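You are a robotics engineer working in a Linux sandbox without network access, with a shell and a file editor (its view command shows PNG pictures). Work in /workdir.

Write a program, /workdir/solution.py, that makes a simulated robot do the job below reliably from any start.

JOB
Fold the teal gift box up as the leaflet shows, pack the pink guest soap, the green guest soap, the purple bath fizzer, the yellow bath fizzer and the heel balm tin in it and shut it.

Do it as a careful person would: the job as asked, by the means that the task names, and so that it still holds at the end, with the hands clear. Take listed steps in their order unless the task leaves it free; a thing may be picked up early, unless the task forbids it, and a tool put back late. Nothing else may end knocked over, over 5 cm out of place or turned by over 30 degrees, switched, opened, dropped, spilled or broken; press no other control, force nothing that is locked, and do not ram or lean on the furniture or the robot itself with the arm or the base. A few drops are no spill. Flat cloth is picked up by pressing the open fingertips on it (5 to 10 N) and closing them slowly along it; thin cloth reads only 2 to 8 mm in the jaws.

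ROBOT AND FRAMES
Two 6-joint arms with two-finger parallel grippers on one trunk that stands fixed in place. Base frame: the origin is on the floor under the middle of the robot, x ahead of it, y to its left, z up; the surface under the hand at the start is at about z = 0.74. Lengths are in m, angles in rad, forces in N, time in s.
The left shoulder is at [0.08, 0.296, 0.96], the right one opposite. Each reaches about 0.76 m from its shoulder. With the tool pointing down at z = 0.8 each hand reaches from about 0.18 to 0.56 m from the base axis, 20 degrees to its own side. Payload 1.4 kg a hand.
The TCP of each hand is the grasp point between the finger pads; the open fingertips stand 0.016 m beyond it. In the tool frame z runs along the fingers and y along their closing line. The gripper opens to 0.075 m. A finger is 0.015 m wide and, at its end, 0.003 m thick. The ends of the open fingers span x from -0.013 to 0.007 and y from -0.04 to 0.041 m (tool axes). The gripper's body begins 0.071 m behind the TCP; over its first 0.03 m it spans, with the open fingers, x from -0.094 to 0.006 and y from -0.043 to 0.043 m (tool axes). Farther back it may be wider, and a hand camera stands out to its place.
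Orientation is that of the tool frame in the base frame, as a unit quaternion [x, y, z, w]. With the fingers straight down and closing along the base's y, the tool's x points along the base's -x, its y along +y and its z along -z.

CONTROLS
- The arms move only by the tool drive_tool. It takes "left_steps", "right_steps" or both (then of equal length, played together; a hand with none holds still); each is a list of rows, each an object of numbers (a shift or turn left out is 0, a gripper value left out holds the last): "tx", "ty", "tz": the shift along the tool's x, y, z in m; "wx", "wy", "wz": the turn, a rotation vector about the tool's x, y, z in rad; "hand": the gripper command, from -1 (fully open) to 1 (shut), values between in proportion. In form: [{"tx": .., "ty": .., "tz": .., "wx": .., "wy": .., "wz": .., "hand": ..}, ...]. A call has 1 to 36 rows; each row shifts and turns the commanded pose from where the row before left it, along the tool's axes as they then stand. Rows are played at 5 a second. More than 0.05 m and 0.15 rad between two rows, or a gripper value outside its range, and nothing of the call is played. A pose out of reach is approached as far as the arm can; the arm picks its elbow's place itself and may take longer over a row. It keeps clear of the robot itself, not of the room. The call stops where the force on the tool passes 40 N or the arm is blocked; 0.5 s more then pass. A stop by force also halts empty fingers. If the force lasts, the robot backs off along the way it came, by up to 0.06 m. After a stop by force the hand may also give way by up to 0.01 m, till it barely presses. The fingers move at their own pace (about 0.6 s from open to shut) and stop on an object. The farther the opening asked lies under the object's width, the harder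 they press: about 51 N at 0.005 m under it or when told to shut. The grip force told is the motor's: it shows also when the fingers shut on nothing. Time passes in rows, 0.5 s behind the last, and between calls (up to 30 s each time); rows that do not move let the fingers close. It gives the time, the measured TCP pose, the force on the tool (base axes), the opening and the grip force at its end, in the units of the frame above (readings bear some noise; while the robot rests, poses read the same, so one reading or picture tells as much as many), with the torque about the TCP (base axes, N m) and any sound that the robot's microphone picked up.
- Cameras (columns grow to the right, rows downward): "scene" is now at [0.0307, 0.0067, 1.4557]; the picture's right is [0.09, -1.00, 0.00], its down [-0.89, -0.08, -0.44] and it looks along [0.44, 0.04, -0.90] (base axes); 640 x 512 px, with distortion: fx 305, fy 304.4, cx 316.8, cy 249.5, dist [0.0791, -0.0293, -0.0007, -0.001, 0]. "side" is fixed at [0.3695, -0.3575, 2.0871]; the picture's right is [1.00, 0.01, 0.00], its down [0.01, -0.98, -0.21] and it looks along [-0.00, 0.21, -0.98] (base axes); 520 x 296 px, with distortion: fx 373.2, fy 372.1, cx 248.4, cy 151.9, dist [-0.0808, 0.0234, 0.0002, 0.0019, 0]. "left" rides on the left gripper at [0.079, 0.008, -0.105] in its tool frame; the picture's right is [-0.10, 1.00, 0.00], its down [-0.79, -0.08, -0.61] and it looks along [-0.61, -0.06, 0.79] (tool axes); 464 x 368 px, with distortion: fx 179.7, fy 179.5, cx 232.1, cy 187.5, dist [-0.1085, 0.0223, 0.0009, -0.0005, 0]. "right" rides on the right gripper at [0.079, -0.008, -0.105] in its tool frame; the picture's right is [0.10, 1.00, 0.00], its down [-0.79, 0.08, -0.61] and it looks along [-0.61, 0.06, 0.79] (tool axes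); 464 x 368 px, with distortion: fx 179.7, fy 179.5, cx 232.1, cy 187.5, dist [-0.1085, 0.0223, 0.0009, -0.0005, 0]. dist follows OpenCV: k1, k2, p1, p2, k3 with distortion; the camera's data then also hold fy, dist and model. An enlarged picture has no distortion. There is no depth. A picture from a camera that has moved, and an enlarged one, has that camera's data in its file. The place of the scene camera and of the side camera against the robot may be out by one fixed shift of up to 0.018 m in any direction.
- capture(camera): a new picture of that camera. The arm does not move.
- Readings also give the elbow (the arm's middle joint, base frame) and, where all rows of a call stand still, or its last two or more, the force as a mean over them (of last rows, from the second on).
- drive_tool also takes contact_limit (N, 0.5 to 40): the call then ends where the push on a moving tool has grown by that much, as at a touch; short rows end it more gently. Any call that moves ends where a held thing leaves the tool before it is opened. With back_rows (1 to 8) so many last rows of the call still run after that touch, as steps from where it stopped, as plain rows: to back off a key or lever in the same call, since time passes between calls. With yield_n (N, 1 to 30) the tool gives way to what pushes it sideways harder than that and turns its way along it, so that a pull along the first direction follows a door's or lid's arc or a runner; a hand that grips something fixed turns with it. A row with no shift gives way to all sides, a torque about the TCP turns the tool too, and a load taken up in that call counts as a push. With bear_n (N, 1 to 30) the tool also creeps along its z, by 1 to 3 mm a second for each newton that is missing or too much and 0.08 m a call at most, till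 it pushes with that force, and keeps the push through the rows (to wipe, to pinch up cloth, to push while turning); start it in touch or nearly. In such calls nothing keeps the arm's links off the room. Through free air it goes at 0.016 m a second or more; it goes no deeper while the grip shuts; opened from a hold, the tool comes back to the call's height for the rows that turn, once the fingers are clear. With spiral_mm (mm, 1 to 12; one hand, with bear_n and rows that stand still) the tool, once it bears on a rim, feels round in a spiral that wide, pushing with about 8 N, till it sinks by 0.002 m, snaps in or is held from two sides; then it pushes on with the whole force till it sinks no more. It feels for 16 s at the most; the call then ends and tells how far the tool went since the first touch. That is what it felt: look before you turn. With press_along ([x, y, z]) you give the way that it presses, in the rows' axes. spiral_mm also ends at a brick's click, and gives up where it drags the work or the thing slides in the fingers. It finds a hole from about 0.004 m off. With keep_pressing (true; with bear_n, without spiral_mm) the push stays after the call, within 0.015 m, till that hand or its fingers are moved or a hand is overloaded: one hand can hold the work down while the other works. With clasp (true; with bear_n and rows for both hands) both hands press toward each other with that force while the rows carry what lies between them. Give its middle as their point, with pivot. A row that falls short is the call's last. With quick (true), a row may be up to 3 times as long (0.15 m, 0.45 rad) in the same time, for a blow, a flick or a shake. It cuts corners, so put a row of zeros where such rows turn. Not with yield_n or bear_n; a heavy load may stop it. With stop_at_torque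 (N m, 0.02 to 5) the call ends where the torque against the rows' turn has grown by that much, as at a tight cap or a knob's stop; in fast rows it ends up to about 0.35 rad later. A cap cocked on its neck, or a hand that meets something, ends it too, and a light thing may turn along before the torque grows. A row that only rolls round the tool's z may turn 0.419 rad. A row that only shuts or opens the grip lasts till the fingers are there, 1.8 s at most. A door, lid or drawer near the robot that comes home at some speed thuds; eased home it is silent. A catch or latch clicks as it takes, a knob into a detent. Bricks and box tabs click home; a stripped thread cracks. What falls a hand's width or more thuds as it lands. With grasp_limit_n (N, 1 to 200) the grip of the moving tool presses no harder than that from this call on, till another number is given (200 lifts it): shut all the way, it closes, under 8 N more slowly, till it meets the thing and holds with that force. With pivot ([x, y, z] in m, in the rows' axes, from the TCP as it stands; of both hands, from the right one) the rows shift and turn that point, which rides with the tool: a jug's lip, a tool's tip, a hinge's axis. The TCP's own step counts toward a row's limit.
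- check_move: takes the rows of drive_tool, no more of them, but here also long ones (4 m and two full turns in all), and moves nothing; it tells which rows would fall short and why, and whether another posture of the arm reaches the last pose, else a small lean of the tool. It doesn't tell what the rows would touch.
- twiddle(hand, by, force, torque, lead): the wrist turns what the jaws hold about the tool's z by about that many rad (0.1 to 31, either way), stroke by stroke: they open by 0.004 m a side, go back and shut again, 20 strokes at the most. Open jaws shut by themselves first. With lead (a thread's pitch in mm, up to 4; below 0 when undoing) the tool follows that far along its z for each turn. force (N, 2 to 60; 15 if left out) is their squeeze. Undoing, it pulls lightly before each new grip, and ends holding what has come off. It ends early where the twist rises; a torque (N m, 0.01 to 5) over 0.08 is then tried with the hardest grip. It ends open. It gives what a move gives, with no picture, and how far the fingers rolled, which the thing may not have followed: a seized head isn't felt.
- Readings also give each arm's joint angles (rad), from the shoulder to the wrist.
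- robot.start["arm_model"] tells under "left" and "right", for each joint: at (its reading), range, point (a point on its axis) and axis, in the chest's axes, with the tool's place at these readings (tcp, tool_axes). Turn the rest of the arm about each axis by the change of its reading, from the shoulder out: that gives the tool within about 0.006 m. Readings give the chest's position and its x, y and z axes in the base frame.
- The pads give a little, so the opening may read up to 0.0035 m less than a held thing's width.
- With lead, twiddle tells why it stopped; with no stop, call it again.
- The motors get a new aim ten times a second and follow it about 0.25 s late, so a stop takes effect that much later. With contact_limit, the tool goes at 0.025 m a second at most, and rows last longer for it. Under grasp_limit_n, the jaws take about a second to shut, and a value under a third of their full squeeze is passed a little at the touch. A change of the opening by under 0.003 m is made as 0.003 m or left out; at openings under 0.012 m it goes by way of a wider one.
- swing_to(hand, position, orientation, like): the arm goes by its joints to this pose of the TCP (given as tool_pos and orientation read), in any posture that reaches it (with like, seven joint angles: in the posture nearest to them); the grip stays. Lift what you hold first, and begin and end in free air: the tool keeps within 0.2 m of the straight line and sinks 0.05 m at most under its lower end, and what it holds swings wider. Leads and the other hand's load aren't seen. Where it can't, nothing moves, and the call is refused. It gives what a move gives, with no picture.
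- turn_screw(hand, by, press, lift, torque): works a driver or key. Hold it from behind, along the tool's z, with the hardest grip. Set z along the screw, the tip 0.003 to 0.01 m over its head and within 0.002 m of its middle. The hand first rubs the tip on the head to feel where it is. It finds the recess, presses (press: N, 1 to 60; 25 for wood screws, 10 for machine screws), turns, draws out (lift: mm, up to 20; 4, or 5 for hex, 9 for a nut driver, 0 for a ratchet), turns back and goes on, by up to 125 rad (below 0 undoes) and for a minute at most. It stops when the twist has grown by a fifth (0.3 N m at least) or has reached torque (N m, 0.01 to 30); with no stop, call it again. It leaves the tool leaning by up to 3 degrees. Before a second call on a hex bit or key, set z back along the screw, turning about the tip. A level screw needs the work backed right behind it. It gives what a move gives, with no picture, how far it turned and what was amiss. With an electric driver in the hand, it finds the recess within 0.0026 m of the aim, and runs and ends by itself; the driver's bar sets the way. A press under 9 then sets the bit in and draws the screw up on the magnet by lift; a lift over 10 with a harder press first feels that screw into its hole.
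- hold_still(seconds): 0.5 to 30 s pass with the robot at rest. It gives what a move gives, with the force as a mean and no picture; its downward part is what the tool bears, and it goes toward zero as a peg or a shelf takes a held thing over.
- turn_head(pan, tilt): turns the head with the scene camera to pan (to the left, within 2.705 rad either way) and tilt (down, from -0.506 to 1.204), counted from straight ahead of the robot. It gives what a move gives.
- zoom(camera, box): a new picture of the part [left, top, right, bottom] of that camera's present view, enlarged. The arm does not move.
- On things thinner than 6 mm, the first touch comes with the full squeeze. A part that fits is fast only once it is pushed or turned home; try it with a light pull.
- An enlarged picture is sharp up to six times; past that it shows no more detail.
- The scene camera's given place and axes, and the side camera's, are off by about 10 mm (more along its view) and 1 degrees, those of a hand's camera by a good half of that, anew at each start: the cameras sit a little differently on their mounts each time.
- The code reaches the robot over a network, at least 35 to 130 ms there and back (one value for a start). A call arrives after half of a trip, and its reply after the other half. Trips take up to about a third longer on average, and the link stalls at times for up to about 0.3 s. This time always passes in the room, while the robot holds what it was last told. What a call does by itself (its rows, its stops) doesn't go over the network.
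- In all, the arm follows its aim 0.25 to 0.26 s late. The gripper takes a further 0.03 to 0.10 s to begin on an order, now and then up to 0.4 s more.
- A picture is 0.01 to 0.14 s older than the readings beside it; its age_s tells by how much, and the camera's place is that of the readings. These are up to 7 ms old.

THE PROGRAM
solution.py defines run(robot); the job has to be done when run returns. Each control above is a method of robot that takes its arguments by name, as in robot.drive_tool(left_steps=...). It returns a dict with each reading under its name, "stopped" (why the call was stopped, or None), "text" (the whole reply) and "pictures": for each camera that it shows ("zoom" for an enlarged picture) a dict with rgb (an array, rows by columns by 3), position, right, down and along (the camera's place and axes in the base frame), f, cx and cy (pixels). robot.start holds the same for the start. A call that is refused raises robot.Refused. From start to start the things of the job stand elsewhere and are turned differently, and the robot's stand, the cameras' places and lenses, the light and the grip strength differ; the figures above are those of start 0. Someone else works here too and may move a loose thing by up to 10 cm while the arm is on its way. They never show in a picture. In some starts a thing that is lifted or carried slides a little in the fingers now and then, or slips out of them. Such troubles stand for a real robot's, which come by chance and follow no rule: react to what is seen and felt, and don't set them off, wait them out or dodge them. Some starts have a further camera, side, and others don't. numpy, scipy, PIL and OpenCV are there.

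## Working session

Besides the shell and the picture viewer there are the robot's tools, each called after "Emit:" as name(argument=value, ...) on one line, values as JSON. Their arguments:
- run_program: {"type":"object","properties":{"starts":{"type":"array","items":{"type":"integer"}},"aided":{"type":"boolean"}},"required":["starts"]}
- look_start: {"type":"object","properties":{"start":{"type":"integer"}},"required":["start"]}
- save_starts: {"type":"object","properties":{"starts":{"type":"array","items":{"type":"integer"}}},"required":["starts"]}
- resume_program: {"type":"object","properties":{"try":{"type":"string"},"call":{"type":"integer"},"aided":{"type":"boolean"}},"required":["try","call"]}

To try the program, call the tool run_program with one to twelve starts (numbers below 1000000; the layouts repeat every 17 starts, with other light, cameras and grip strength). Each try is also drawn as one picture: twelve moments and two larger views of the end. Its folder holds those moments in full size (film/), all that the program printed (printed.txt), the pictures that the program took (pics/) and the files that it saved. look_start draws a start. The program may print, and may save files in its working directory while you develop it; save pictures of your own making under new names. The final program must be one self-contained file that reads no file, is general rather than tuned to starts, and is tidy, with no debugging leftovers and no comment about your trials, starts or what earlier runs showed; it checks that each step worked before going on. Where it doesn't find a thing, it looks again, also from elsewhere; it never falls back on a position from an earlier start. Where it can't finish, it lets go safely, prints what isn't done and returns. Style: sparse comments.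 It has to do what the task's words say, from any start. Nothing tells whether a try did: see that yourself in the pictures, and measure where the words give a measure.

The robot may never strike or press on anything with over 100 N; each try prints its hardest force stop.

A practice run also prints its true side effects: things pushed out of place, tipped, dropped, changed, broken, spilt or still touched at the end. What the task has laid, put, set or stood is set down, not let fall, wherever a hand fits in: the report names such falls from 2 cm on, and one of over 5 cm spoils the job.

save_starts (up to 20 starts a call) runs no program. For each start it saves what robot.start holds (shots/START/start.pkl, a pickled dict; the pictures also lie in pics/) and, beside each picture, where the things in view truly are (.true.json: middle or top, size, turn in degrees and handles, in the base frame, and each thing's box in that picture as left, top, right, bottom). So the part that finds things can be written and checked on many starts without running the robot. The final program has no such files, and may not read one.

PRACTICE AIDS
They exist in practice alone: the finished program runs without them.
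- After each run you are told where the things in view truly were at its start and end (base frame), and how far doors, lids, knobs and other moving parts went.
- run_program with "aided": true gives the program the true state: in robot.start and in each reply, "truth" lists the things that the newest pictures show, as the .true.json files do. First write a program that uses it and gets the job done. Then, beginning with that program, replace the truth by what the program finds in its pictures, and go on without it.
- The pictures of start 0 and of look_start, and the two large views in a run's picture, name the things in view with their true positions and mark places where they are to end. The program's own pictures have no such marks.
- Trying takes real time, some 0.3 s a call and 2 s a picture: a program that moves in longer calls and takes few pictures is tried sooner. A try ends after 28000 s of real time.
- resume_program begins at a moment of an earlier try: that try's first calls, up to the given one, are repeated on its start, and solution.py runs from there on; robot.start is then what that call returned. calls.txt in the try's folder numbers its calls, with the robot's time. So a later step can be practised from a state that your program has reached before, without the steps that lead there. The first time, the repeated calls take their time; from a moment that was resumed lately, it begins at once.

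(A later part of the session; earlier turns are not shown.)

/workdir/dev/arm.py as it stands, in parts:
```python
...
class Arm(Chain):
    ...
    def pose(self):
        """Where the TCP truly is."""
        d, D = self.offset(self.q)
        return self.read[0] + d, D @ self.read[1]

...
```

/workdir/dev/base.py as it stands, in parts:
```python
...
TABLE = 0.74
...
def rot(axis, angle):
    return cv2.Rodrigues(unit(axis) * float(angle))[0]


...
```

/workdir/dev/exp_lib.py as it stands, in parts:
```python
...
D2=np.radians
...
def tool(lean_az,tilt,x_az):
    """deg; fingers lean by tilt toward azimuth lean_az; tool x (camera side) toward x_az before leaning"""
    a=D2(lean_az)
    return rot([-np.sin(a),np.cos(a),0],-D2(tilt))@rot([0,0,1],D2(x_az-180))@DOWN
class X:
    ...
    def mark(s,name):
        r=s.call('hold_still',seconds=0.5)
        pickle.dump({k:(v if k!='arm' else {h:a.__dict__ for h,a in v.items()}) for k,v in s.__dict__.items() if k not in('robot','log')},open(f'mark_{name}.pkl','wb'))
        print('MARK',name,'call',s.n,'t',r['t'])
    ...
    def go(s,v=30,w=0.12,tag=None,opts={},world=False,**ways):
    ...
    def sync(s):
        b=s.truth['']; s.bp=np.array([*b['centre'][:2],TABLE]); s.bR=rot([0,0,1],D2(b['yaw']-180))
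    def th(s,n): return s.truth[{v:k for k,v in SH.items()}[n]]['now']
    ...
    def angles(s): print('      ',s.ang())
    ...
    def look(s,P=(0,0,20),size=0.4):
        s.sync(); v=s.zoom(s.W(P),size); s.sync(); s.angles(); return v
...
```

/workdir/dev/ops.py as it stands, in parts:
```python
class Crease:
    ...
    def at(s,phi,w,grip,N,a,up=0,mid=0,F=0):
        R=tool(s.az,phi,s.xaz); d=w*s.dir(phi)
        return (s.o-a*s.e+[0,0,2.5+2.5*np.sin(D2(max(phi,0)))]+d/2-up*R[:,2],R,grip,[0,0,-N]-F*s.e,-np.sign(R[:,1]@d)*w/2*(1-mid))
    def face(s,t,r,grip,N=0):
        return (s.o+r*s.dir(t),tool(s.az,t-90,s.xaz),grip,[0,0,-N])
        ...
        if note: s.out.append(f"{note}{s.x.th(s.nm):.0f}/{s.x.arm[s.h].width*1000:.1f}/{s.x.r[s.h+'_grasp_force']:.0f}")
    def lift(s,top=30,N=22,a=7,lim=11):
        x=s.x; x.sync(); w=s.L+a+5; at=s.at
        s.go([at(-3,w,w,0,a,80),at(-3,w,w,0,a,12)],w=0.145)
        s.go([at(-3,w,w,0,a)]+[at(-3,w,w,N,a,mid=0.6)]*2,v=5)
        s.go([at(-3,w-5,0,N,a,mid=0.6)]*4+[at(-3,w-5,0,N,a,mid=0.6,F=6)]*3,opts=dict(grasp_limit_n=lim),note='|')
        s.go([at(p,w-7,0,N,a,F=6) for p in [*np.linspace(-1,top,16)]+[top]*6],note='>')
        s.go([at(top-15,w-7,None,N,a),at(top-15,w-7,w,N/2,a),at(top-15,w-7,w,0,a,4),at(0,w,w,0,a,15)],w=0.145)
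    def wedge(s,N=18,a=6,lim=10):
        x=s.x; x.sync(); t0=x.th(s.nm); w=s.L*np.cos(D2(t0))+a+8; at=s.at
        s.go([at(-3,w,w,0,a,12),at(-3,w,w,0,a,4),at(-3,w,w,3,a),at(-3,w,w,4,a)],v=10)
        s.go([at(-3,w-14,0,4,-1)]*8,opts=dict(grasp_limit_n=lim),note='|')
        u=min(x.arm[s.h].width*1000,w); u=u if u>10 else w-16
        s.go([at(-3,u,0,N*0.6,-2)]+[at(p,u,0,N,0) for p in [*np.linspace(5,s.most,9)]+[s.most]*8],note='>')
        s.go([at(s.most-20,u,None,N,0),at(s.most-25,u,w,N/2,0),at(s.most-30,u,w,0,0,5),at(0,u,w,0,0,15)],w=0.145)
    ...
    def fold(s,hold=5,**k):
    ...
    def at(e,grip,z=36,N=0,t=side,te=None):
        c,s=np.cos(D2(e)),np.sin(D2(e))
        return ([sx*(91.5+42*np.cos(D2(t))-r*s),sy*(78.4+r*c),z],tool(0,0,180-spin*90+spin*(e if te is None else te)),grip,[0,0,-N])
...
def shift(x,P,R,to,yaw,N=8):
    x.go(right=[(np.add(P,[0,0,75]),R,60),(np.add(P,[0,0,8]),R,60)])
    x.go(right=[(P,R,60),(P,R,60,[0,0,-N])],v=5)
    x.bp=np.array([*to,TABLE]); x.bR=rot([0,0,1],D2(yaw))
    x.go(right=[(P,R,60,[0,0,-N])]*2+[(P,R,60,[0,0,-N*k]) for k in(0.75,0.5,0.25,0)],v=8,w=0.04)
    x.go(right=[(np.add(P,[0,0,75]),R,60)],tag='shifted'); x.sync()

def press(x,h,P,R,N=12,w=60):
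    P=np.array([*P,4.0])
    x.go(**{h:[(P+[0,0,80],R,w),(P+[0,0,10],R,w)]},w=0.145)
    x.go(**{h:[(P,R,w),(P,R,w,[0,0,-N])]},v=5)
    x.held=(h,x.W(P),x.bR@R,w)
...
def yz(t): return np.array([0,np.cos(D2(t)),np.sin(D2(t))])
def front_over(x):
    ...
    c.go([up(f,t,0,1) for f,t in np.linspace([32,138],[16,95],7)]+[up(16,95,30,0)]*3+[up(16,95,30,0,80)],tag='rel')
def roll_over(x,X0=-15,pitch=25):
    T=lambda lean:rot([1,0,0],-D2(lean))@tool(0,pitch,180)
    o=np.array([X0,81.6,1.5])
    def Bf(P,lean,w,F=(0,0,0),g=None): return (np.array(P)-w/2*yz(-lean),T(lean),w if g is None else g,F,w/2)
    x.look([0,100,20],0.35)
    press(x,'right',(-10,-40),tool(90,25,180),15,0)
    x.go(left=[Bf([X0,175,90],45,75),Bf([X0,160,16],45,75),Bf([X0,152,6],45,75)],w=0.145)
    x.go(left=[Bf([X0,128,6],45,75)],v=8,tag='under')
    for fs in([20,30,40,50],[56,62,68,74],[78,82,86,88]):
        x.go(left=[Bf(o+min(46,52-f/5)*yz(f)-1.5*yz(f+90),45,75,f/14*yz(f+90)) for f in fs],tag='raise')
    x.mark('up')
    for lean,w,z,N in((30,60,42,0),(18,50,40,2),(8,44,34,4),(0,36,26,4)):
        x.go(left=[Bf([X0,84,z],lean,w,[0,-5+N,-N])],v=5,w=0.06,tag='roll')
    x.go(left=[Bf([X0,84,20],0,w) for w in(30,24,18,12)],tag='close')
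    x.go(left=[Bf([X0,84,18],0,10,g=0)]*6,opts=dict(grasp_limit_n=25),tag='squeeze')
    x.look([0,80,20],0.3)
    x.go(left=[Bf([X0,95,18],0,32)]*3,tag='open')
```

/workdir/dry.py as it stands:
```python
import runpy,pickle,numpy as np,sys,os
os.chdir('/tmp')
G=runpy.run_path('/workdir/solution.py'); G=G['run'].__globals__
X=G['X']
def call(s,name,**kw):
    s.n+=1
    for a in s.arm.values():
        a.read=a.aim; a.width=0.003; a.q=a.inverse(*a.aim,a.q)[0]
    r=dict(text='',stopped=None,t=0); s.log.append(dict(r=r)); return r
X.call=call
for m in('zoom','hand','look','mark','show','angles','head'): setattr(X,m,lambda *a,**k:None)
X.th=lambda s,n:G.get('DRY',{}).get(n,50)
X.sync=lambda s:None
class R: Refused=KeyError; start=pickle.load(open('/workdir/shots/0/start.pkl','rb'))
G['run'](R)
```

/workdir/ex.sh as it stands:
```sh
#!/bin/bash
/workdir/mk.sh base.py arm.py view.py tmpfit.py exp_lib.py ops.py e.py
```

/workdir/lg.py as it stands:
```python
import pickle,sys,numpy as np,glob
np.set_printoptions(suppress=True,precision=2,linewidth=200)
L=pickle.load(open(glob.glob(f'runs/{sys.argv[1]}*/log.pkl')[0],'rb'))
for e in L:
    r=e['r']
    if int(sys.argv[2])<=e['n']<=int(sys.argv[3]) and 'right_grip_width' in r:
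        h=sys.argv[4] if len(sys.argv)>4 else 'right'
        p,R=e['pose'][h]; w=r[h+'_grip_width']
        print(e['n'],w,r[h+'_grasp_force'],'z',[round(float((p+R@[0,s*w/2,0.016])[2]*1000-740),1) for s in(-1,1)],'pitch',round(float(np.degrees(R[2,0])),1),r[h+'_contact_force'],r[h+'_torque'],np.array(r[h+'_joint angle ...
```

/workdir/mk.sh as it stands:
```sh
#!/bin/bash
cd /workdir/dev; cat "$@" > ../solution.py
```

Emit:
resume_program(try="028_start0", call=41, aided=true)

```text
start 0: the program ran to its end; ended at 373 s after 103 calls; force stops 0; side effects: none; picture: runs/032_start0/film.png
truly, at the start (base frame, m): teal gift box middle [0.372, -0.137, 0.741], turned 171.0 degrees; pink guest soap middle [0.31, 0.22, 0.753], turned -87.0 degrees; teal gift box inside top [0.372, -0.139, 0.743], turned 171.0 degrees; green guest soap middle [0.392, 0.138, 0.753], turned -87.0 degrees; purple bath fizzer middle [0.31, 0.138, 0.753], turned -90.0 degrees; yellow bath fizzer middle [0.392, 0.22, 0.753], turned -90.0 degrees; heel balm tin middle [0.472, 0.18, 0.753], turned -90.0 degrees; teal gift box front wall middle [0.389, -0.031, 0.741], turned to -0.0 degrees (shut 90.0, open 0.0); teal gift box right side middle [0.256, -0.118, 0.741], turned to 0.0 degrees (shut 90.0, open 0.0); teal gift box right front ear middle [0.273, -0.012, 0.741], turned to -0.0 degrees (shut 90.0, open 0.0); teal gift box wall top middle [0.393, -0.003, 0.741], turned to -0.0 degrees (shut 90.0, open 0.0); teal gift box inner wall middle [0.398, 0.026, 0.741], turned to -0.0 degrees (shut 90.0, open 0.0); teal gift box back wall middle [0.355, -0.243, 0.741], turned to -0.0 degrees (shut 90.0, open 0.0); teal gift box right back ear middle [0.239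, -0.224, 0.741], turned to 0.0 degrees (shut 90.0, open 0.0); teal gift box left side middle [0.488, -0.156, 0.741], turned to 0.0 degrees (shut 90.0, open 0.0); teal gift box left front ear middle [0.504, -0.049, 0.741], turned to -0.0 degrees (shut 90.0, open 0.0)
truly, at the end (base frame, m): teal gift box middle [0.402, -0.185, 0.742], turned 166.0 degrees; pink guest soap middle [0.31, 0.22, 0.753], turned -87.0 degrees; teal gift box inside top [0.402, -0.187, 0.743], turned 166.0 degrees; green guest soap middle [0.392, 0.138, 0.753], turned -87.0 degrees; purple bath fizzer middle [0.31, 0.138, 0.753], turned -90.0 degrees; yellow bath fizzer middle [0.392, 0.22, 0.753], turned -90.0 degrees; heel balm tin middle [0.472, 0.18, 0.753], turned -90.0 degrees; teal gift box right lid wing middle [0.248, -0.367, 0.742], turned to 0.1 degrees (shut 90.0, open 0.0); teal gift box lid middle [0.353, -0.389, 0.742], turned to -0.0 degrees (shut 90.0, open 0.0); teal gift box lid flap middle [0.334, -0.467, 0.762], turned to 78.9 degrees (shut 90.0, open 0.0); teal gift box right back ear middle [0.316, -0.25, 0.772], turned to 79.5 degrees (shut 90.0, open 0.0); teal gift box back wall middle [0.377, -0.29, 0.742], turned to 0.0 degrees (shut 90.0, open 0.0); teal gift box left lid wing middle [0.44, -0.413, 0.761], turned to 79.8 degrees (shut 90.0, open 0.0); soap tray middle [0.39, 0.18, 0.745], turned -90.0 degrees; teal gift box right side middle [0.308, -0.163, 0.767], turned to 78.8 degrees (shut 90.0, open 0.0); teal gift box left back ear middle [0.449, -0.284, 0.771], turned to 76.4 degrees (shut 90.0, open 0.0)
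truly, parts that move: teal gift box front wall turns from 90 (shut) to 0 (open) degrees: -0 at the start, -0.1 to 0.6 on the way, 0.1 at the end; teal gift box right side turns from 90 (shut) to 0 (open) degrees: 0 at the start, 0 to 135.2 on the way, 78.8 at the end; teal gift box right front ear turns from 90 (shut) to 0 (open) degrees: -0 at the start, -1.1 to 137.4 on the way, 79.8 at the end; teal gift box wall top turns from 90 (shut) to 0 (open) degrees: -0 at the start, -0.1 to 6.6 on the way, -0.1 at the end; teal gift box inner wall turns from 90 (shut) to 0 (open) degrees: -0 at the start, -0 to 68.6 on the way, 34.1 at the end; teal gift box back wall turns from 90 (shut) to 0 (open) degrees: -0 at the start, -0.1 to 0.1 on the way, 0 at the end; teal gift box right back ear turns from 90 (shut) to 0 (open) degrees: 0 at the start, -1.2 to 137.2 on the way, 79.5 at the end; teal gift box left side turns from 90 (shut) to 0 (open) degrees: 0 at the start, 0 to 137.5 on the way, 79.9 at the end
       [408 -196 -8 t0] 
|0/49.9/9 >28/47.8/12 |12/41.6/6 >69/38.4/10
       [407 -201 -8 t0] inner=34
67 sideF |0/57.5/10 >38/53.8/8 |21/39.3/8 >79/39.8/12 |f79/2.5/18 >137/2.8/18 =80/29.7/0
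       [406 -206 -7 t0] sideF=80
86 sideN |0/56.4/12 >8/13.3/0 |9/45.8/9 >60/45.8/8 |31/40.7/6 >84/38.2/9 |f75/2.5/17 >135/2.5/17 =79/29.7/0
       [403 -210 -7 t0] sideN=79
       [401 -211 -5 t0] earFF=80
       [398 -212 -7 t0] earFN=80
       [407 -203 -15 t0] earBF=77
MARK ears call 111 t 276.4
       [405 -199 -13 t0] earBN=80
126 flap |0/48.8/12 >36/43.2/7 |17/39.1/11 >76/36.8/8 |f78/2.8/12 >136/2.8/12 =79/29.7/0
       [405 -185 -13 t0] flap=79
141 wingF |0/50.1/8 >41/46.5/7 |23/33.8/10 >81/33.8/10 |f79/2.5/19 >137/2.5/18 =80/29.4/0
       [402 -185 -14 t0] wingF=80
  !! 143 gap right -0.003 trunk [-108. -225.    3.]
#144 None r -108,-224,2 e=0,1,-0 F=1,2,18 w=54.3/0 [402 -185 -14 t0]  right hand out of reach, approached as far as the arm can: row 9 (row 9: the arm would meet the robot's body; short by 0.005 m and 0.017 rad)
ABORT
```

```bash
cd /workdir; head -20 runs/032_start0/printed.txt
```

```text
       [408 -196 -8 t0] 
|0/49.9/9 >28/47.8/12 |12/41.6/6 >69/38.4/10
       [407 -201 -8 t0] inner=34
67 sideF |0/57.5/10 >38/53.8/8 |21/39.3/8 >79/39.8/12 |f79/2.5/18 >137/2.8/18 =80/29.7/0
       [406 -206 -7 t0] sideF=80
86 sideN |0/56.4/12 >8/13.3/0 |9/45.8/9 >60/45.8/8 |31/40.7/6 >84/38.2/9 |f75/2.5/17 >135/2.5/17 =79/29.7/0
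       [403 -210 -7 t0] sideN=79
       [401 -211 -5 t0] earFF=80
       [398 -212 -7 t0] earFN=80
       [407 -203 -15 t0] earBF=77
MARK ears call 111 t 276.4
       [405 -199 -13 t0] earBN=80
126 flap |0/48.8/12 >36/43.2/7 |17/39.1/11 >76/36.8/8 |f78/2.8/12 >136/2.8/12 =79/29.7/0
       [405 -185 -13 t0] flap=79
141 wingF |0/50.1/8 >41/46.5/7 |23/33.8/10 >81/33.8/10 |f79/2.5/19 >137/2.5/18 =80/29.4/0
       [402 -185 -14 t0] wingF=80
  !! 143 gap right -0.003 trunk [-108. -225.    3.]
#144 None r -108,-224,2 e=0,1,-0 F=1,2,18 w=54.3/0 [402 -185 -14 t0]  right hand out of reach, approached as far as the arm can: row 9 (row 9: the arm would meet the robot's body; short by 0.005 m and 0.017 rad)
ABORT
```

```bash
cd /workdir
cat > dev/e.py <<'E'
RESUME='028_start0/mark_a.pkl'
def trial(c,N=22,lim=11,Fi=6,step=False,a=7,top=9,p0=-3,mid=0.6):
    x=c.x; x.sync(); w=c.L+a+5; b0=x.bp.copy(); out=[]; at=c.at
    def note():
        h=x.arm['right']; R=h.pose[1]; e=x.bR@c.e
        out.append(f"{x.th(c.nm):.1f}/{h.width*1000:.1f}/{x.r['right_grasp_force']:.0f}/r{np.degrees(R[:,2]@e):.1f}")
    c.go([at(p0,w,w,0,a,30),at(p0,w,w,0,a,12)],w=0.145)
    c.go([at(p0,w,w,0,a)]+[at(p0,w,w,N,a,mid=mid)]*2,v=5); note()
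    c.go([at(p0,w-5,0,N,a,mid=mid)]*4+[at(p0,w-5,0,N,a,mid=mid,F=Fi)]*3,opts=dict(grasp_limit_n=lim)); note()
    way=[at(p,w-7,0,N,a,F=Fi) for p in np.arange(-1,top+1,2)]
    for part in ([[p] for p in way] if step else [way]): c.go(part); note()
    x.sync(); print(c.nm,f'N{N} lim{lim} Fi{Fi} p{p0} m{mid}',*out,'box',round((x.bp-b0)@x.bR@c.e*1000))
    c.go([at(0,w-7,None,N,a),at(0,w-7,w,N/2,a),at(0,w,w,0,a,4),at(0,w,w,0,a,25)],w=0.145)
    P=c.o+c.e*(c.L-6); R=tool(0,0,c.xaz)
    c.go([(P+[0,0,25],R,3),(P+[0,0,1],R,3,[0,0,-8])]+[(P+[0,0,1],R,3,[0,0,-12])]*5+[(P+[0,0,1],R,3),(P+[0,0,30],R,3)],v=15,w=0.145)
def main(x):
    shift(x,[0,-60,4],tool(0,0,180),(0.435,-0.2),-4)
    c=Crease(x,'sideN',(-91.5,-40),180,51.4,270); x.look(c.o,0.3)
    for k in [dict(step=True),dict(),dict(p0=-5,mid=1),dict(p0=-5,mid=1,lim=16),dict(lim=18,a=12),dict(Fi=0,p0=-5,mid=1),dict(N=14,lim=25,a=5,Fi=0)]:
        trial(c,**k)
E
./ex.sh; python dry.py | grep '!!'
```

```text
(no output)
```

Emit:
resume_program(try="028_start0", call=41, aided=true)

```text
start 0: the program ran to its end; ended at 185 s after 52 calls; force stops 0; side effects: none; picture: runs/033_start0/film.png
truly, at the start (base frame, m): teal gift box middle [0.372, -0.137, 0.741], turned 171.0 degrees; pink guest soap middle [0.31, 0.22, 0.753], turned -87.0 degrees; teal gift box inside top [0.372, -0.139, 0.743], turned 171.0 degrees; green guest soap middle [0.392, 0.138, 0.753], turned -87.0 degrees; purple bath fizzer middle [0.31, 0.138, 0.753], turned -90.0 degrees; yellow bath fizzer middle [0.392, 0.22, 0.753], turned -90.0 degrees; heel balm tin middle [0.472, 0.18, 0.753], turned -90.0 degrees; teal gift box front wall middle [0.389, -0.031, 0.741], turned to -0.0 degrees (shut 90.0, open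 0.0); teal gift box right side middle [0.256, -0.118, 0.741], turned to 0.0 degrees (shut 90.0, open 0.0); teal gift box right front ear middle [0.273, -0.012, 0.741], turned to -0.0 degrees (shut 90.0, open 0.0); teal gift box wall top middle [0.393, -0.003, 0.741], turned to -0.0 degrees (shut 90.0, open 0.0); teal gift box inner wall middle [0.398, 0.026, 0.741], turned to -0.0 degrees (shut 90.0, open 0.0); teal gift box back wall middle [0.355, -0.243, 0.741], turned to -0.0 degrees (shut 90.0, open 0.0); teal gift box right back ear middle [0.239, -0.224, 0.741], turned to 0.0 degrees (shut 90.0, open 0.0); teal gift box left side middle [0.488, -0.156, 0.741], turned to 0.0 degrees (shut 90.0, open 0.0); teal gift box left front ear middle [0.504, -0.049, 0.741], turned to -0.0 degrees (shut 90.0, open 0.0)
truly, at the end (base frame, m): teal gift box middle [0.391, -0.195, 0.742], turned 171.0 degrees; pink guest soap middle [0.31, 0.22, 0.753], turned -87.0 degrees; teal gift box inside top [0.391, -0.197, 0.743], turned 171.0 degrees; green guest soap middle [0.392, 0.138, 0.753], turned -87.0 degrees; purple bath fizzer middle [0.31, 0.138, 0.753], turned -90.0 degrees; yellow bath fizzer middle [0.392, 0.22, 0.753], turned -90.0 degrees; heel balm tin middle [0.472, 0.18, 0.753], turned -90.0 degrees; teal gift box right side middle [0.276, -0.178, 0.742], turned to -0.0 degrees (shut 90.0, open 0.0); teal gift box right back ear middle [0.259, -0.283, 0.742], turned to 0.4 degrees (shut 90.0, open 0.0); teal gift box right front ear middle [0.292, -0.071, 0.742], turned to 0.4 degrees (shut 90.0, open 0.0); teal gift box back wall middle [0.375, -0.301, 0.742], turned to -0.0 degrees (shut 90.0, open 0.0); teal gift box right lid wing middle [0.253, -0.389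, 0.742], turned to 0.0 degrees (shut 90.0, open 0.0); soap tray middle [0.39, 0.18, 0.745], turned -90.0 degrees; teal gift box front wall middle [0.408, -0.089, 0.742], turned to 0.0 degrees (shut 90.0, open 0.0); teal gift box lid middle [0.359, -0.402, 0.742], turned to 0.0 degrees (shut 90.0, open 0.0); teal gift box wall top middle [0.412, -0.061, 0.742], turned to 0.0 degrees (shut 90.0, open 0.0)
truly, parts that move: teal gift box front wall turns from 90 (shut) to 0 (open) degrees: -0 at the start, -0 to 0.1 on the way, 0 at the end; teal gift box right side turns from 90 (shut) to 0 (open) degrees: 0 at the start, 0 to 14.4 on the way, -0 at the end; teal gift box right front ear turns from 90 (shut) to 0 (open) degrees: -0 at the start, -0 to 0.4 on the way, 0.4 at the end; teal gift box wall top turns from 90 (shut) to 0 (open) degrees: -0 at the start, -0 to -0 on the way, 0 at the end; teal gift box inner wall turns from 90 (shut) to 0 (open) degrees: -0 at the start, -0 to -0 on the way, -0 at the end; teal gift box back wall turns from 90 (shut) to 0 (open) degrees: -0 at the start, -0 to -0 on the way, -0 at the end; teal gift box right back ear turns from 90 (shut) to 0 (open) degrees: 0 at the start, 0 to 0.4 on the way, 0.4 at the end; teal gift box left side turns from 90 (shut) to 0 (open) degrees: 0 at the start, 0 to 0 on the way, 0 at the end
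#45 shifted r -3,-57,75 e=-3,3,-4 F=-3,-1,-0 w=60.5/0 [414 -196 -8 t0]  
       [414 -196 -8 t0] 
sideN N22 lim11 Fi6 p-3 m0.6 0.0/63.0/0/r-1.9 0.0/57.3/9/r-2.5 2.1/57.0/9/r-0.5 4.4/57.0/8/r1.5 6.4/57.0/8/r3.2 8.9/56.8/8/r5.3 11.0/56.8/7/r7.0 0.0/42.1/0/r8.7 box 1
sideN N22 lim11 Fi6 p-3 m0.6 0.0/62.8/0/r-1.8 0.1/56.4/13/r-2.4 13.6/55.9/11/r9.3 box 2
sideN N22 lim11 Fi6 p-5 m1 -0.0/62.8/0/r-3.9 0.0/46.0/14/r-3.1 13.5/45.8/13/r10.5 box 3
sideN N22 lim16 Fi6 p-5 m1 -0.0/63.3/0/r-4.0 -0.0/46.7/14/r-3.2 13.3/46.7/14/r10.3 box 3
sideN N22 lim18 Fi6 p-3 m0.6 0.0/67.6/0/r-1.8 0.2/58.2/15/r-2.3 14.4/55.7/12/r9.9 box 3
sideN N22 lim11 Fi0 p-5 m1 -0.0/62.6/0/r-3.8 -0.0/46.5/11/r-2.6 13.1/46.5/10/r10.6 box 3
sideN N14 lim25 Fi0 p-3 m0.6 -0.0/60.7/0/r-2.5 1.0/37.3/17/r-1.7 12.8/35.2/22/r10.1 box -1
```

```bash
cd /workdir
python - <<'E'
s=open('/workdir/dev/ops.py').read()
a=s.index('    def lift('); b=s.index('    def wedge(')
s=s[:a]+'''    def lift(s,N=20,a=1,lim=18):
        x=s.x; x.sync(); w=s.L+a+5; at=s.at; top=s.most
        s.go([at(-4,w,w,0,a,80),at(-4,w,w,0,a,12)],w=0.145)
        s.go([at(-4,w,w,0,a)]+[at(-4,w,w,N,a,mid=0.7)]*2,v=5)
        s.go([at(-4,w-7,0,N,a-2,mid=0.7)]*4+[at(-3,w-8,0,N,a-3,mid=0.3,F=4)]*1,opts=dict(grasp_limit_n=lim),note='|')
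        s.go([at(p,w-9,0,N,-3,F=4) for p in [*np.linspace(0,18,7),*np.linspace(23,top,6)]+[top]*6],note='>')
        s.go([at(top-22,w-9,None,N,-3),at(top-27,w-9,w,N/2,-3),at(top-30,w-9,w,0,-3,5),at(0,w,w,0,0,15)],w=0.145)
'''+s[b:]
s+='''def carry(x,to,yaw,sx=1,h='right',Y=-30):
    x.look([sx*90,0,20],0.3); c=Crease(x,'sideF',(sx*91.5,Y),90-90*sx,51.4,270)
    c.go([c.face(85,90,30),c.face(85,25,30)]+[c.face(85,25,0)]*6,w=0.145,opts=dict(grasp_limit_n=20))
    x.bp=np.array([*to,TABLE]); x.bR=rot([0,0,1],D2(yaw))
    c.go([c.face(85,25,0)]*2+[c.face(85,25,30)]*3+[c.face(85,90,30)],v=12,w=0.06,tag='carried')
'''
open('/workdir/dev/ops.py','w').write(s)
E
cat > dev/e.py <<'E'
RESUME='032_start0/mark_ears.pkl'
DRY=dict(sideF=80,sideN=80,wingF=45,wingN=45,flap=45,front=54,top=5,inner=35)
def main(x):
    carry(x,(0.41,-0.21),0,-1)
    Crease(x,'flap',(0,-285.5),-90,45.5,180,most=55).fold()
    Crease(x,'wingF',(87.3,-225),0,42.9,270,most=55).fold()
    Crease(x,'wingN',(-87.3,-225),180,42.9,270,most=44,back=-12).fold()
    x.mark('wings')
    x.go(right=[([0,-200,100],tool(0,0,200))])
    front_over(x); x.mark('over'); roll_over(x); x.mark('roll')
E
./ex.sh; python dry.py | grep '!!'
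```

```text
(no output)
```

Emit:
resume_program(try="032_start0", call=111, aided=true)

```text
start 0: the program ran to its end; ended at 487 s after 79 calls; force stops 0; side effects: gift box is still touched; gift box inner is still touched; picture: runs/034_start0/film.png
truly, at the start (base frame, m): teal gift box middle [0.372, -0.137, 0.741], turned 171.0 degrees; pink guest soap middle [0.31, 0.22, 0.753], turned -87.0 degrees; teal gift box inside top [0.372, -0.139, 0.743], turned 171.0 degrees; green guest soap middle [0.392, 0.138, 0.753], turned -87.0 degrees; purple bath fizzer middle [0.31, 0.138, 0.753], turned -90.0 degrees; yellow bath fizzer middle [0.392, 0.22, 0.753], turned -90.0 degrees; heel balm tin middle [0.472, 0.18, 0.753], turned -90.0 degrees; teal gift box front wall middle [0.389, -0.031, 0.741], turned to -0.0 degrees (shut 90.0, open 0.0); teal gift box right side middle [0.256, -0.118, 0.741], turned to 0.0 degrees (shut 90.0, open 0.0); teal gift box right front ear middle [0.273, -0.012, 0.741], turned to -0.0 degrees (shut 90.0, open 0.0); teal gift box wall top middle [0.393, -0.003, 0.741], turned to -0.0 degrees (shut 90.0, open 0.0); teal gift box inner wall middle [0.398, 0.026, 0.741], turned to -0.0 degrees (shut 90.0, open 0.0); teal gift box back wall middle [0.355, -0.243, 0.741], turned to -0.0 degrees (shut 90.0, open 0.0); teal gift box right back ear middle [0.239, -0.224, 0.741], turned to 0.0 degrees (shut 90.0, open 0.0); teal gift box left side middle [0.488, -0.156, 0.741], turned to 0.0 degrees (shut 90.0, open 0.0); teal gift box left front ear middle [0.504, -0.049, 0.741], turned to -0.0 degrees (shut 90.0, open 0.0)
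truly, at the end (base frame, m): teal gift box middle [0.403, -0.221, 0.741], turned 180.0 degrees; pink guest soap middle [0.31, 0.22, 0.753], turned -87.0 degrees; teal gift box inside top [0.402, -0.222, 0.743], turned 180.0 degrees; green guest soap middle [0.392, 0.138, 0.753], turned -87.0 degrees; purple bath fizzer middle [0.31, 0.138, 0.753], turned -90.0 degrees; yellow bath fizzer middle [0.392, 0.22, 0.753], turned -90.0 degrees; heel balm tin middle [0.472, 0.18, 0.753], turned -90.0 degrees; teal gift box inner wall middle [0.403, -0.086, 0.772], turned to 92.6 degrees (shut 90.0, open 0.0); teal gift box wall top middle [0.403, -0.085, 0.747], turned to 2.7 degrees (shut 90.0, open 0.0); teal gift box front wall middle [0.403, -0.114, 0.744], turned to 5.7 degrees (shut 90.0, open 0.0); teal gift box right front ear middle [0.335, -0.137, 0.772], turned to 79.4 degrees (shut 90.0, open 0.0); teal gift box back wall middle [0.402, -0.328, 0.741], turned to 0.0 degrees (shut 90.0, open 0.0); teal gift box right back ear middle [0.333, -0.304, 0.772], turned to 79.2 degrees (shut 90.0, open 0.0); teal gift box left back ear middle [0.472, -0.309, 0.771], turned to 70.0 degrees (shut 90.0, open 0.0); teal gift box left front ear middle [0.471, -0.138, 0.772], turned to 79.6 degrees (shut 90.0, open 0.0); teal gift box right side middle [0.306, -0.22, 0.767], turned to 78.6 degrees (shut 90.0, open 0.0)
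truly, parts that move: teal gift box front wall turns from 90 (shut) to 0 (open) degrees: -0 at the start, -0.1 to 16.5 on the way, 5.7 at the end; teal gift box right side turns from 90 (shut) to 0 (open) degrees: 0 at the start, 0 to 135.2 on the way, 78.6 at the end; teal gift box right front ear turns from 90 (shut) to 0 (open) degrees: -0 at the start, -1.1 to 137.4 on the way, 79.4 at the end; teal gift box wall top turns from 90 (shut) to 0 (open) degrees: -0 at the start, -0.1 to 6.6 on the way, 2.7 at the end; teal gift box inner wall turns from 90 (shut) to 0 (open) degrees: -0 at the start, -0 to 134.2 on the way, 92.6 at the end; teal gift box back wall turns from 90 (shut) to 0 (open) degrees: -0 at the start, -0.1 to 0.2 on the way, 0 at the end; teal gift box right back ear turns from 90 (shut) to 0 (open) degrees: 0 at the start, -1.2 to 137.2 on the way, 79.2 at the end; teal gift box left side turns from 90 (shut) to 0 (open) degrees: 0 at the start, 0 to 137.5 on the way, 79.9 at the end
       [405 -199 -13 t0] earBN=80
#114 carried r -101,-31,88 e=-2,-1,-3 F=0,-0,-1 w=30.6/0 [412 -208 0 t0]  
       [412 -208 0 t0] 
129 flap |0/43.0/14 >58/38.6/15 |32/33.4/10 >91/32.4/6 |f79/2.3/28 >135/2.3/28 =79/30.4/0
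       [409 -195 0 t0] flap=79
144 wingF |1/40.3/15 >60/38.6/14 |24/37.5/6 >84/35.4/8 |f79/2.5/17 >137/2.5/17 =80/29.7/0
       [406 -194 -2 t0] wingF=80
163 wingN |1/39.3/15 >47/38.6/15 |19/39.3/11 >68/36.8/8 |40/31.1/6 >109/16.1/13 |f77/2.5/17 >136/2.5/17 =79/29.7/0
MARK wings call 164 t 432.7
       [407 -198 -2 t0] wingN=79
#168 pinch r -9,141,37 e=1,3,11 F=-0,0,6 w=2.5/22 [406 -198 -2 t0] inner=79 top=6 
#169 over r -11,118,24 e=-1,-1,4 F=-1,-2,8 w=2.3/21 [407 -193 -3 t0] inner=134 
#170 up r -13,110,40 e=-3,-1,-9 F=1,1,-1 w=2.3/20 [405 -199 -2 t2] front=4 inner=126 
#171 rel r -13,129,94 e=-3,1,-5 F=1,1,-2 w=30.4/0 [405 -203 -2 t0] front=1 inner=77 top=1 
MARK over call 172 t 461.6
       [405 -203 -2 t0] 
#177 under l -14,114,32 e=1,13,-1 F=-2,7,8 w=74.7/0 [405 -203 -2 t0] earBF=70 
#178 raise l -13,110,35 e=2,27,-24 F=-3,9,-0 w=75.0/1 [405 -203 -2 t0] front=5 
#179 raise l -15,100,39 e=-0,33,-24 F=-2,12,1 w=75.0/1 [404 -211 -2 t0] front=9 
#180 raise l -17,97,32 e=-2,39,-30 F=-0,13,2 w=75.0/1 [404 -214 -1 t0] front=4 
MARK up call 181 t 476.1
#182 roll l -20,91,35 e=-5,33,-22 F=-1,10,-0 w=60.7/4 [403 -219 0 t0] front=16 
#183 roll l -22,94,27 e=-7,34,-21 F=4,1,-1 w=50.4/3 [402 -220 0 t0]  
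#184 roll l -23,100,14 e=-8,37,-24 F=-5,10,-1 w=44.6/2 [402 -220 0 t0] front=8 inner=80 
#185 roll l -24,104,14 e=-9,38,-12 F=-5,11,3 w=36.1/3 [402 -220 0 t0] front=11 inner=84 top=3 
#186 close l -22,115,12 e=-7,37,-8 F=-5,10,1 w=13.3/5 [403 -221 0 t0] front=5 inner=91 top=6 
#187 squeeze l -22,120,11 e=-7,41,-7 F=-0,4,1 w=2.3/26 [403 -221 0 t0] front=2 inner=94 top=4 
       [403 -221 0 t0] 
#189 open l -16,122,14 e=-1,43,-4 F=-1,8,2 w=32.9/2 [403 -221 0 t0] front=6 
MARK roll call 190 t 487.3
```

```bash
cd /workdir
ls runs/034_start0/film runs/034_start0/pics | tail -32 | tr '\n' ' '; python lg.py 034 175 181 left
```

```text
runs/034_start0/film: 00_68s.png 01_89s.png 02_112s.png 03_135s.png 04_160s.png 05_190s.png 06_213s.png 07_254s.png 08_303s.png 09_357s.png 10_423s.png 11_487s.png  runs/034_start0/pics: 149_zoom.json 149_zoom.png 152_zoom.json 152_zoom.png 170_zoom.json 170_zoom.png 188_zoom.json 188_zoom.png 211_zoom.json 211_zoom.png 219_zoom.json 219_zoom.png 235_zoom.json 235_zoom.png 175 0.0 36.7 z [159.3, 159.3] pitch -0.1 [-0.3, 0.2, -0.4] [0.0, 0.01, 0.0] [0.18 0.13 0.   1.98 1.07 1.58 0.21]
176 0.0747 0.0 z [60.1, 7.2] pitch -16.8 [-2.9, 2.0, 2.7] [0.04, 0.03, -0.01] [ 0.68  0.73  0.    2.04 -0.46  1.31  0.99]
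177 0.0747 0.5 z [57.6, 6.2] pitch -16.4 [-1.5, 7.1, 7.8] [0.48, 0.19, -0.04] [ 0.71  0.75  0.    1.98 -0.39  1.36  1.02]
178 0.075 0.9 z [59.0, 11.6] pitch -17.2 [-2.4, 9.1, -0.2] [0.24, -0.06, 0.0] [ 0.74  0.73  0.    1.92 -0.26  1.44  1.02]
179 0.075 1.3 z [62.3, 16.4] pitch -17.3 [-1.9, 12.4, 0.8] [0.35, -0.04, 0.01] [ 0.77  0.73  0.    1.87 -0.19  1.47  1.04]
180 0.075 1.1 z [55.1, 10.4] pitch -17.4 [0.1, 13.1, 2.5] [0.45, 0.07, -0.11] [ 0.79  0.75  0.    1.84 -0.17  1.49  1.04]
181 0.075 1.3 z [55.4, 10.7] pitch -17.4 [-0.5, 11.5, 0.4] [0.39, -0.03, -0.02] [ 0.79  0.75  0.    1.84 -0.17  1.49  1.04]
```

```bash
cd /workdir; python - <<'E'
s=open('/workdir/dev/ops.py').read()
s=s.replace("def lift(s,N=20,a=1,lim=18):\n        x=s.x; x.sync(); w=s.L+a+5;","def lift(s,N=20,a=1,lim=18,extra=0):\n        x=s.x; x.sync(); w=s.L+a+5; W=w+extra;")
s=s.replace("s.go([at(-4,w,w,0,a,80),at(-4,w,w,0,a,12)],w=0.145)","s.go([at(-4,W,W,0,a-extra/2,80),at(-4,W,W,0,a-extra/2,30),at(-4,w,w,0,a,12)],w=0.145,opts=dict(grasp_limit_n=200))")
s=s.replace("at(0,w,w,0,0,15)],w=0.145)\n    def wedge","at(0,w,w,0,0,15)],w=0.145,note='=')\n    def wedge")
s=s.replace("w=s.L*np.cos(D2(t0))+a+8; at=s.at","w=s.L*np.cos(D2(t0))+a+8; at=s.at\n        if s.nm=='front': s.most=min(55,88-t0)")
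a=s.index('def roll_over('); b=s.index('def carry(')
s=s[:a]+'''def roll_over(x,X0=-15,pitch=25):
    T=lambda lean:rot([1,0,0],-D2(lean))@tool(0,pitch,180)
    def Bf(Y,z,lean,w,Fy=0,N=0,g=None): return (np.array([X0,Y,z])-w/2*yz(-lean),T(lean),w if g is None else g,[0,-Fy,-N],0)
    x.look([0,100,20],0.35); f=x.th('front')
    press(x,'right',(-10,-40),tool(90,25,180),22,0)
    Y,z=np.array([81.6,1.5])+59*yz(f)[1:]
    x.go(left=[Bf(Y+25,z+70,50,46),Bf(Y+10,z-2,50,46)],w=0.145)
    x.go(left=[Bf(Y-4,z-10,50,46)],v=8,tag='touch')
    x.go(left=[Bf(100,41,38,46,3,1),Bf(88,41,25,46,5,3)],v=4,w=0.06,tag='raise')
    for lean,w,z,Fy,N in((12,44,38,5,6),(4,38,30,3,7),(0,30,23,1,5)):
        x.go(left=[Bf(86,z,lean,w,Fy,N)],v=4,w=0.06,tag='roll')
    x.go(left=[Bf(84,18,0,w,0,1) for w in(24,18,12)],tag='close')
    x.go(left=[Bf(84,16,0,10,g=0)]*6,opts=dict(grasp_limit_n=25),tag='squeeze')
    x.look([0,80,20],0.3)
    x.go(left=[Bf(95,16,0,32)]*3,tag='open')
'''+s[b:]
open('/workdir/dev/ops.py','w').write(s)
E
cat > dev/e.py <<'E'
RESUME='034_start0/mark_over.pkl'
DRY=dict(front=30)
def main(x):
    c=Crease(x,'front',(-18,81.6),90,59.3,180,most=55); x.look(c.o,0.3); c.lift(extra=9); x.angles(); c.wedge(); print(*c.out)
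    x.go(right=[([-18,100,110],tool(0,0,180))],tag='out'); DRY['front']=52
    x.mark('front'); roll_over(x); x.mark('roll')
E
./ex.sh; python dry.py | grep '!!'
```

```text
(no output)
```

Emit:
resume_program(try="034_start0", call=172, aided=true)

```text
start 0: the program ran to its end; ended at 513 s after 26 calls; force stops 0; side effects: gift box is still touched; gift box inner is still touched; gift box left back ear is still touched; picture: runs/035_start0/film.png
truly, at the start (base frame, m): teal gift box middle [0.372, -0.137, 0.741], turned 171.0 degrees; pink guest soap middle [0.31, 0.22, 0.753], turned -87.0 degrees; teal gift box inside top [0.372, -0.139, 0.743], turned 171.0 degrees; green guest soap middle [0.392, 0.138, 0.753], turned -87.0 degrees; purple bath fizzer middle [0.31, 0.138, 0.753], turned -90.0 degrees; yellow bath fizzer middle [0.392, 0.22, 0.753], turned -90.0 degrees; heel balm tin middle [0.472, 0.18, 0.753], turned -90.0 degrees; teal gift box front wall middle [0.389, -0.031, 0.741], turned to -0.0 degrees (shut 90.0, open 0.0); teal gift box right side middle [0.256, -0.118, 0.741], turned to 0.0 degrees (shut 90.0, open 0.0); teal gift box right front ear middle [0.273, -0.012, 0.741], turned to -0.0 degrees (shut 90.0, open 0.0); teal gift box wall top middle [0.393, -0.003, 0.741], turned to -0.0 degrees (shut 90.0, open 0.0); teal gift box inner wall middle [0.398, 0.026, 0.741], turned to -0.0 degrees (shut 90.0, open 0.0); teal gift box back wall middle [0.355, -0.243, 0.741], turned to -0.0 degrees (shut 90.0, open 0.0); teal gift box right back ear middle [0.239, -0.224, 0.741], turned to 0.0 degrees (shut 90.0, open 0.0); teal gift box left side middle [0.488, -0.156, 0.741], turned to 0.0 degrees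 (shut 90.0, open 0.0); teal gift box left front ear middle [0.504, -0.049, 0.741], turned to -0.0 degrees (shut 90.0, open 0.0)
truly, at the end (base frame, m): teal gift box middle [0.414, -0.197, 0.741], turned 179.0 degrees; pink guest soap middle [0.31, 0.22, 0.753], turned -87.0 degrees; teal gift box inside top [0.414, -0.198, 0.743], turned 179.0 degrees; green guest soap middle [0.392, 0.138, 0.753], turned -87.0 degrees; purple bath fizzer middle [0.31, 0.138, 0.753], turned -90.0 degrees; yellow bath fizzer middle [0.392, 0.22, 0.753], turned -90.0 degrees; heel balm tin middle [0.472, 0.18, 0.753], turned -90.0 degrees; teal gift box inner wall middle [0.415, -0.134, 0.798], turned to 93.4 degrees (shut 90.0, open 0.0); teal gift box wall top middle [0.416, -0.109, 0.796], turned to 4.9 degrees (shut 90.0, open 0.0); teal gift box front wall middle [0.415, -0.112, 0.767], turned to 83.7 degrees (shut 90.0, open 0.0); teal gift box back wall middle [0.411, -0.304, 0.742], turned to 0.0 degrees (shut 90.0, open 0.0); teal gift box right back ear middle [0.343, -0.279, 0.772], turned to 79.3 degrees (shut 90.0, open 0.0); teal gift box right front ear middle [0.348, -0.116, 0.772], turned to 88.3 degrees (shut 90.0, open 0.0); teal gift box left back ear middle [0.479, -0.284, 0.77], turned to 73.9 degrees (shut 90.0, open 0.0); teal gift box left front ear middle [0.481, -0.119, 0.77], turned to 88.5 degrees (shut 90.0, open 0.0); teal gift box right side middle [0.317, -0.194, 0.767], turned to 79.0 degrees (shut 90.0, open 0.0)
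truly, parts that move: teal gift box front wall turns from 90 (shut) to 0 (open) degrees: -0 at the start, -0 to 93.6 on the way, 83.7 at the end; teal gift box right side turns from 90 (shut) to 0 (open) degrees: 0 at the start, 0 to 84.1 on the way, 79 at the end; teal gift box right front ear turns from 90 (shut) to 0 (open) degrees: -0 at the start, -0 to 104 on the way, 88.3 at the end; teal gift box wall top turns from 90 (shut) to 0 (open) degrees: -0 at the start, -0.1 to 6.5 on the way, 4.9 at the end; teal gift box inner wall turns from 90 (shut) to 0 (open) degrees: -0 at the start, -0 to 134.2 on the way, 93.4 at the end; teal gift box back wall turns from 90 (shut) to 0 (open) degrees: -0 at the start, -0.1 to 0.2 on the way, 0 at the end; teal gift box right back ear turns from 90 (shut) to 0 (open) degrees: 0 at the start, 0 to 79.9 on the way, 79.3 at the end; teal gift box left side turns from 90 (shut) to 0 (open) degrees: 0 at the start, 0 to 84.3 on the way, 83.2 at the end
       [405 -203 -2 t0] 
       [405 -201 -2 t0] front=25
|0/53.1/15 >57/52.7/15 =25/65.5/0 |27/47.6/6 >86/45.3/9
#183 out r -22,100,105 e=-4,0,-5 F=-3,-2,-1 w=68.3/0 [405 -200 -2 t0] front=44 sideF=77 sideN=76 
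MARK front call 184 t 490.8
       [405 -200 -2 t0] 
#189 touch l -15,115,62 e=0,9,12 F=-9,12,11 w=45.8/0 [414 -196 -1 t0] inner=87 earBF=74 
#190 raise l -17,62,73 e=-2,-5,23 F=-6,10,9 w=46.0/1 [414 -196 -1 t0] front=93 inner=72 earFF=121 earFN=101 top=3 
#191 roll l -2,61,67 e=13,-4,25 F=-2,8,11 w=43.2/2 [414 -196 -1 t0] earFF=124 
#192 roll l -2,62,64 e=13,-5,33 F=-3,10,12 w=38.4/1 [414 -196 -1 t0] inner=76 earFF=128 earFN=104 top=5 
#193 roll l -1,64,64 e=14,-7,41 F=-3,7,12 w=30.8/1 [414 -197 -1 t0] inner=79 earFF=125 
#194 close l 1,70,64 e=16,-8,46 F=-1,0,13 w=12.6/2 [414 -197 -1 t0] inner=81 earFF=120 sideN=78 
#195 squeeze l 2,73,63 e=17,-6,47 F=-1,1,11 w=0.0/29 [414 -197 -1 t0] inner=85 earFF=112 earFN=102 
       [414 -197 -1 t0] 
#197 open l -4,64,64 e=11,-15,48 F=-2,0,11 w=32.0/0 [414 -197 -1 t0] front=84 inner=93 earFF=88 earFN=88 
MARK roll call 198 t 512.9
```

```bash
cd /workdir
python - <<'E'
import pickle
L=pickle.load(open('/workdir/runs/035_start0/log.pkl','rb'))
for e in L:
    if 185<=e['n']<=190:
        T={t['name'].replace('teal gift box','').strip():t for t in e['r'].get('truth') or []}
        print(e['n'],T['']['centre'],e['r'].get('right_contact_force'))
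s=open('/workdir/dev/ops.py').read()
a=s.index('def roll_over('); b=s.index('def carry(')
s=s[:a]+'''def roll_over(x,X0=-15,pitch=25):
    T=lambda lean:rot([1,0,0],-D2(lean))@tool(0,pitch,180)
    def Bf(Y,z,lean,w,Fy=0,N=0,g=None): return (np.array([X0,Y,z])-w/2*yz(-lean),T(lean),w if g is None else g,[0,-Fy,-N],0)
    x.look([0,100,20],0.35); f=x.th('front')
    press(x,'right',(-20,-30),tool(90,15,180),22,0); x.sync()
    at=lambda f,r,n:np.array([81.6,1.5])+(r*yz(f)+n*yz(f-90))[1:]
    x.go(left=[Bf(*at(f,90,15)+[0,50],45,75),Bf(*at(f,80,15),45,75)],w=0.145)
    x.go(left=[Bf(*at(f,44,14),45,75)],v=8,tag='under')
    x.go(left=[Bf(*at(g,44,2),45,75,(g-f)/8*np.sin(D2(g)),-(g-f)/8*np.cos(D2(g))) for g in np.linspace(f,82,10)],tag='raise')
    Fy=4.5
    for lean,w,z,N,d in((40,58,45,0,0),(28,52,45,1,0),(18,48,43,4,0),(10,46,40,7,0),(4,42,35,9,1),(0,36,28,9,0),(0,30,23,7,-1)):
        for _ in range(2):
            Fy+=d/2
            x.go(left=[Bf(88,z,lean,w,Fy,N)],v=4,w=0.06,tag=f'roll {Fy:.1f}' if _ else None)
            Fy+=0.15*(x.bR.T@(x.arm['left'].tip-x.goal['left'][0]))[1]*1000
    x.go(left=[Bf(84,18,0,w,Fy,3) for w in(24,18,12)],tag='close')
    x.go(left=[Bf(84,16,0,10,Fy/2,g=0)]*6,opts=dict(grasp_limit_n=25),tag='squeeze')
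    x.look([0,80,20],0.3)
    x.go(left=[Bf(95,16,0,32)]*3,tag='open')
'''+s[b:]
open('/workdir/dev/ops.py','w').write(s)
E
cat > dev/e.py <<'E'
RESUME='035_start0/mark_front.pkl'
DRY=dict(front=44)
def main(x):
    roll_over(x); x.mark('roll')
E
./ex.sh; python dry.py | grep '!!'
```

```text
185 [0.405, -0.2, 0.742] None
186 [0.411, -0.199, 0.741] [3.2, -0.9, 0.7]
187 [0.413, -0.196, 0.741] [-1.2, -2.2, 20.8]
188 [0.413, -0.196, 0.741] [0.7, -1.2, 20.3]
189 [0.414, -0.196, 0.741] [0.3, -2.2, 21.1]
190 [0.414, -0.196, 0.741] [0.6, -1.6, 20.8]
  !! 203 gap left 0.002 arm [-15.  72.  18.]
```

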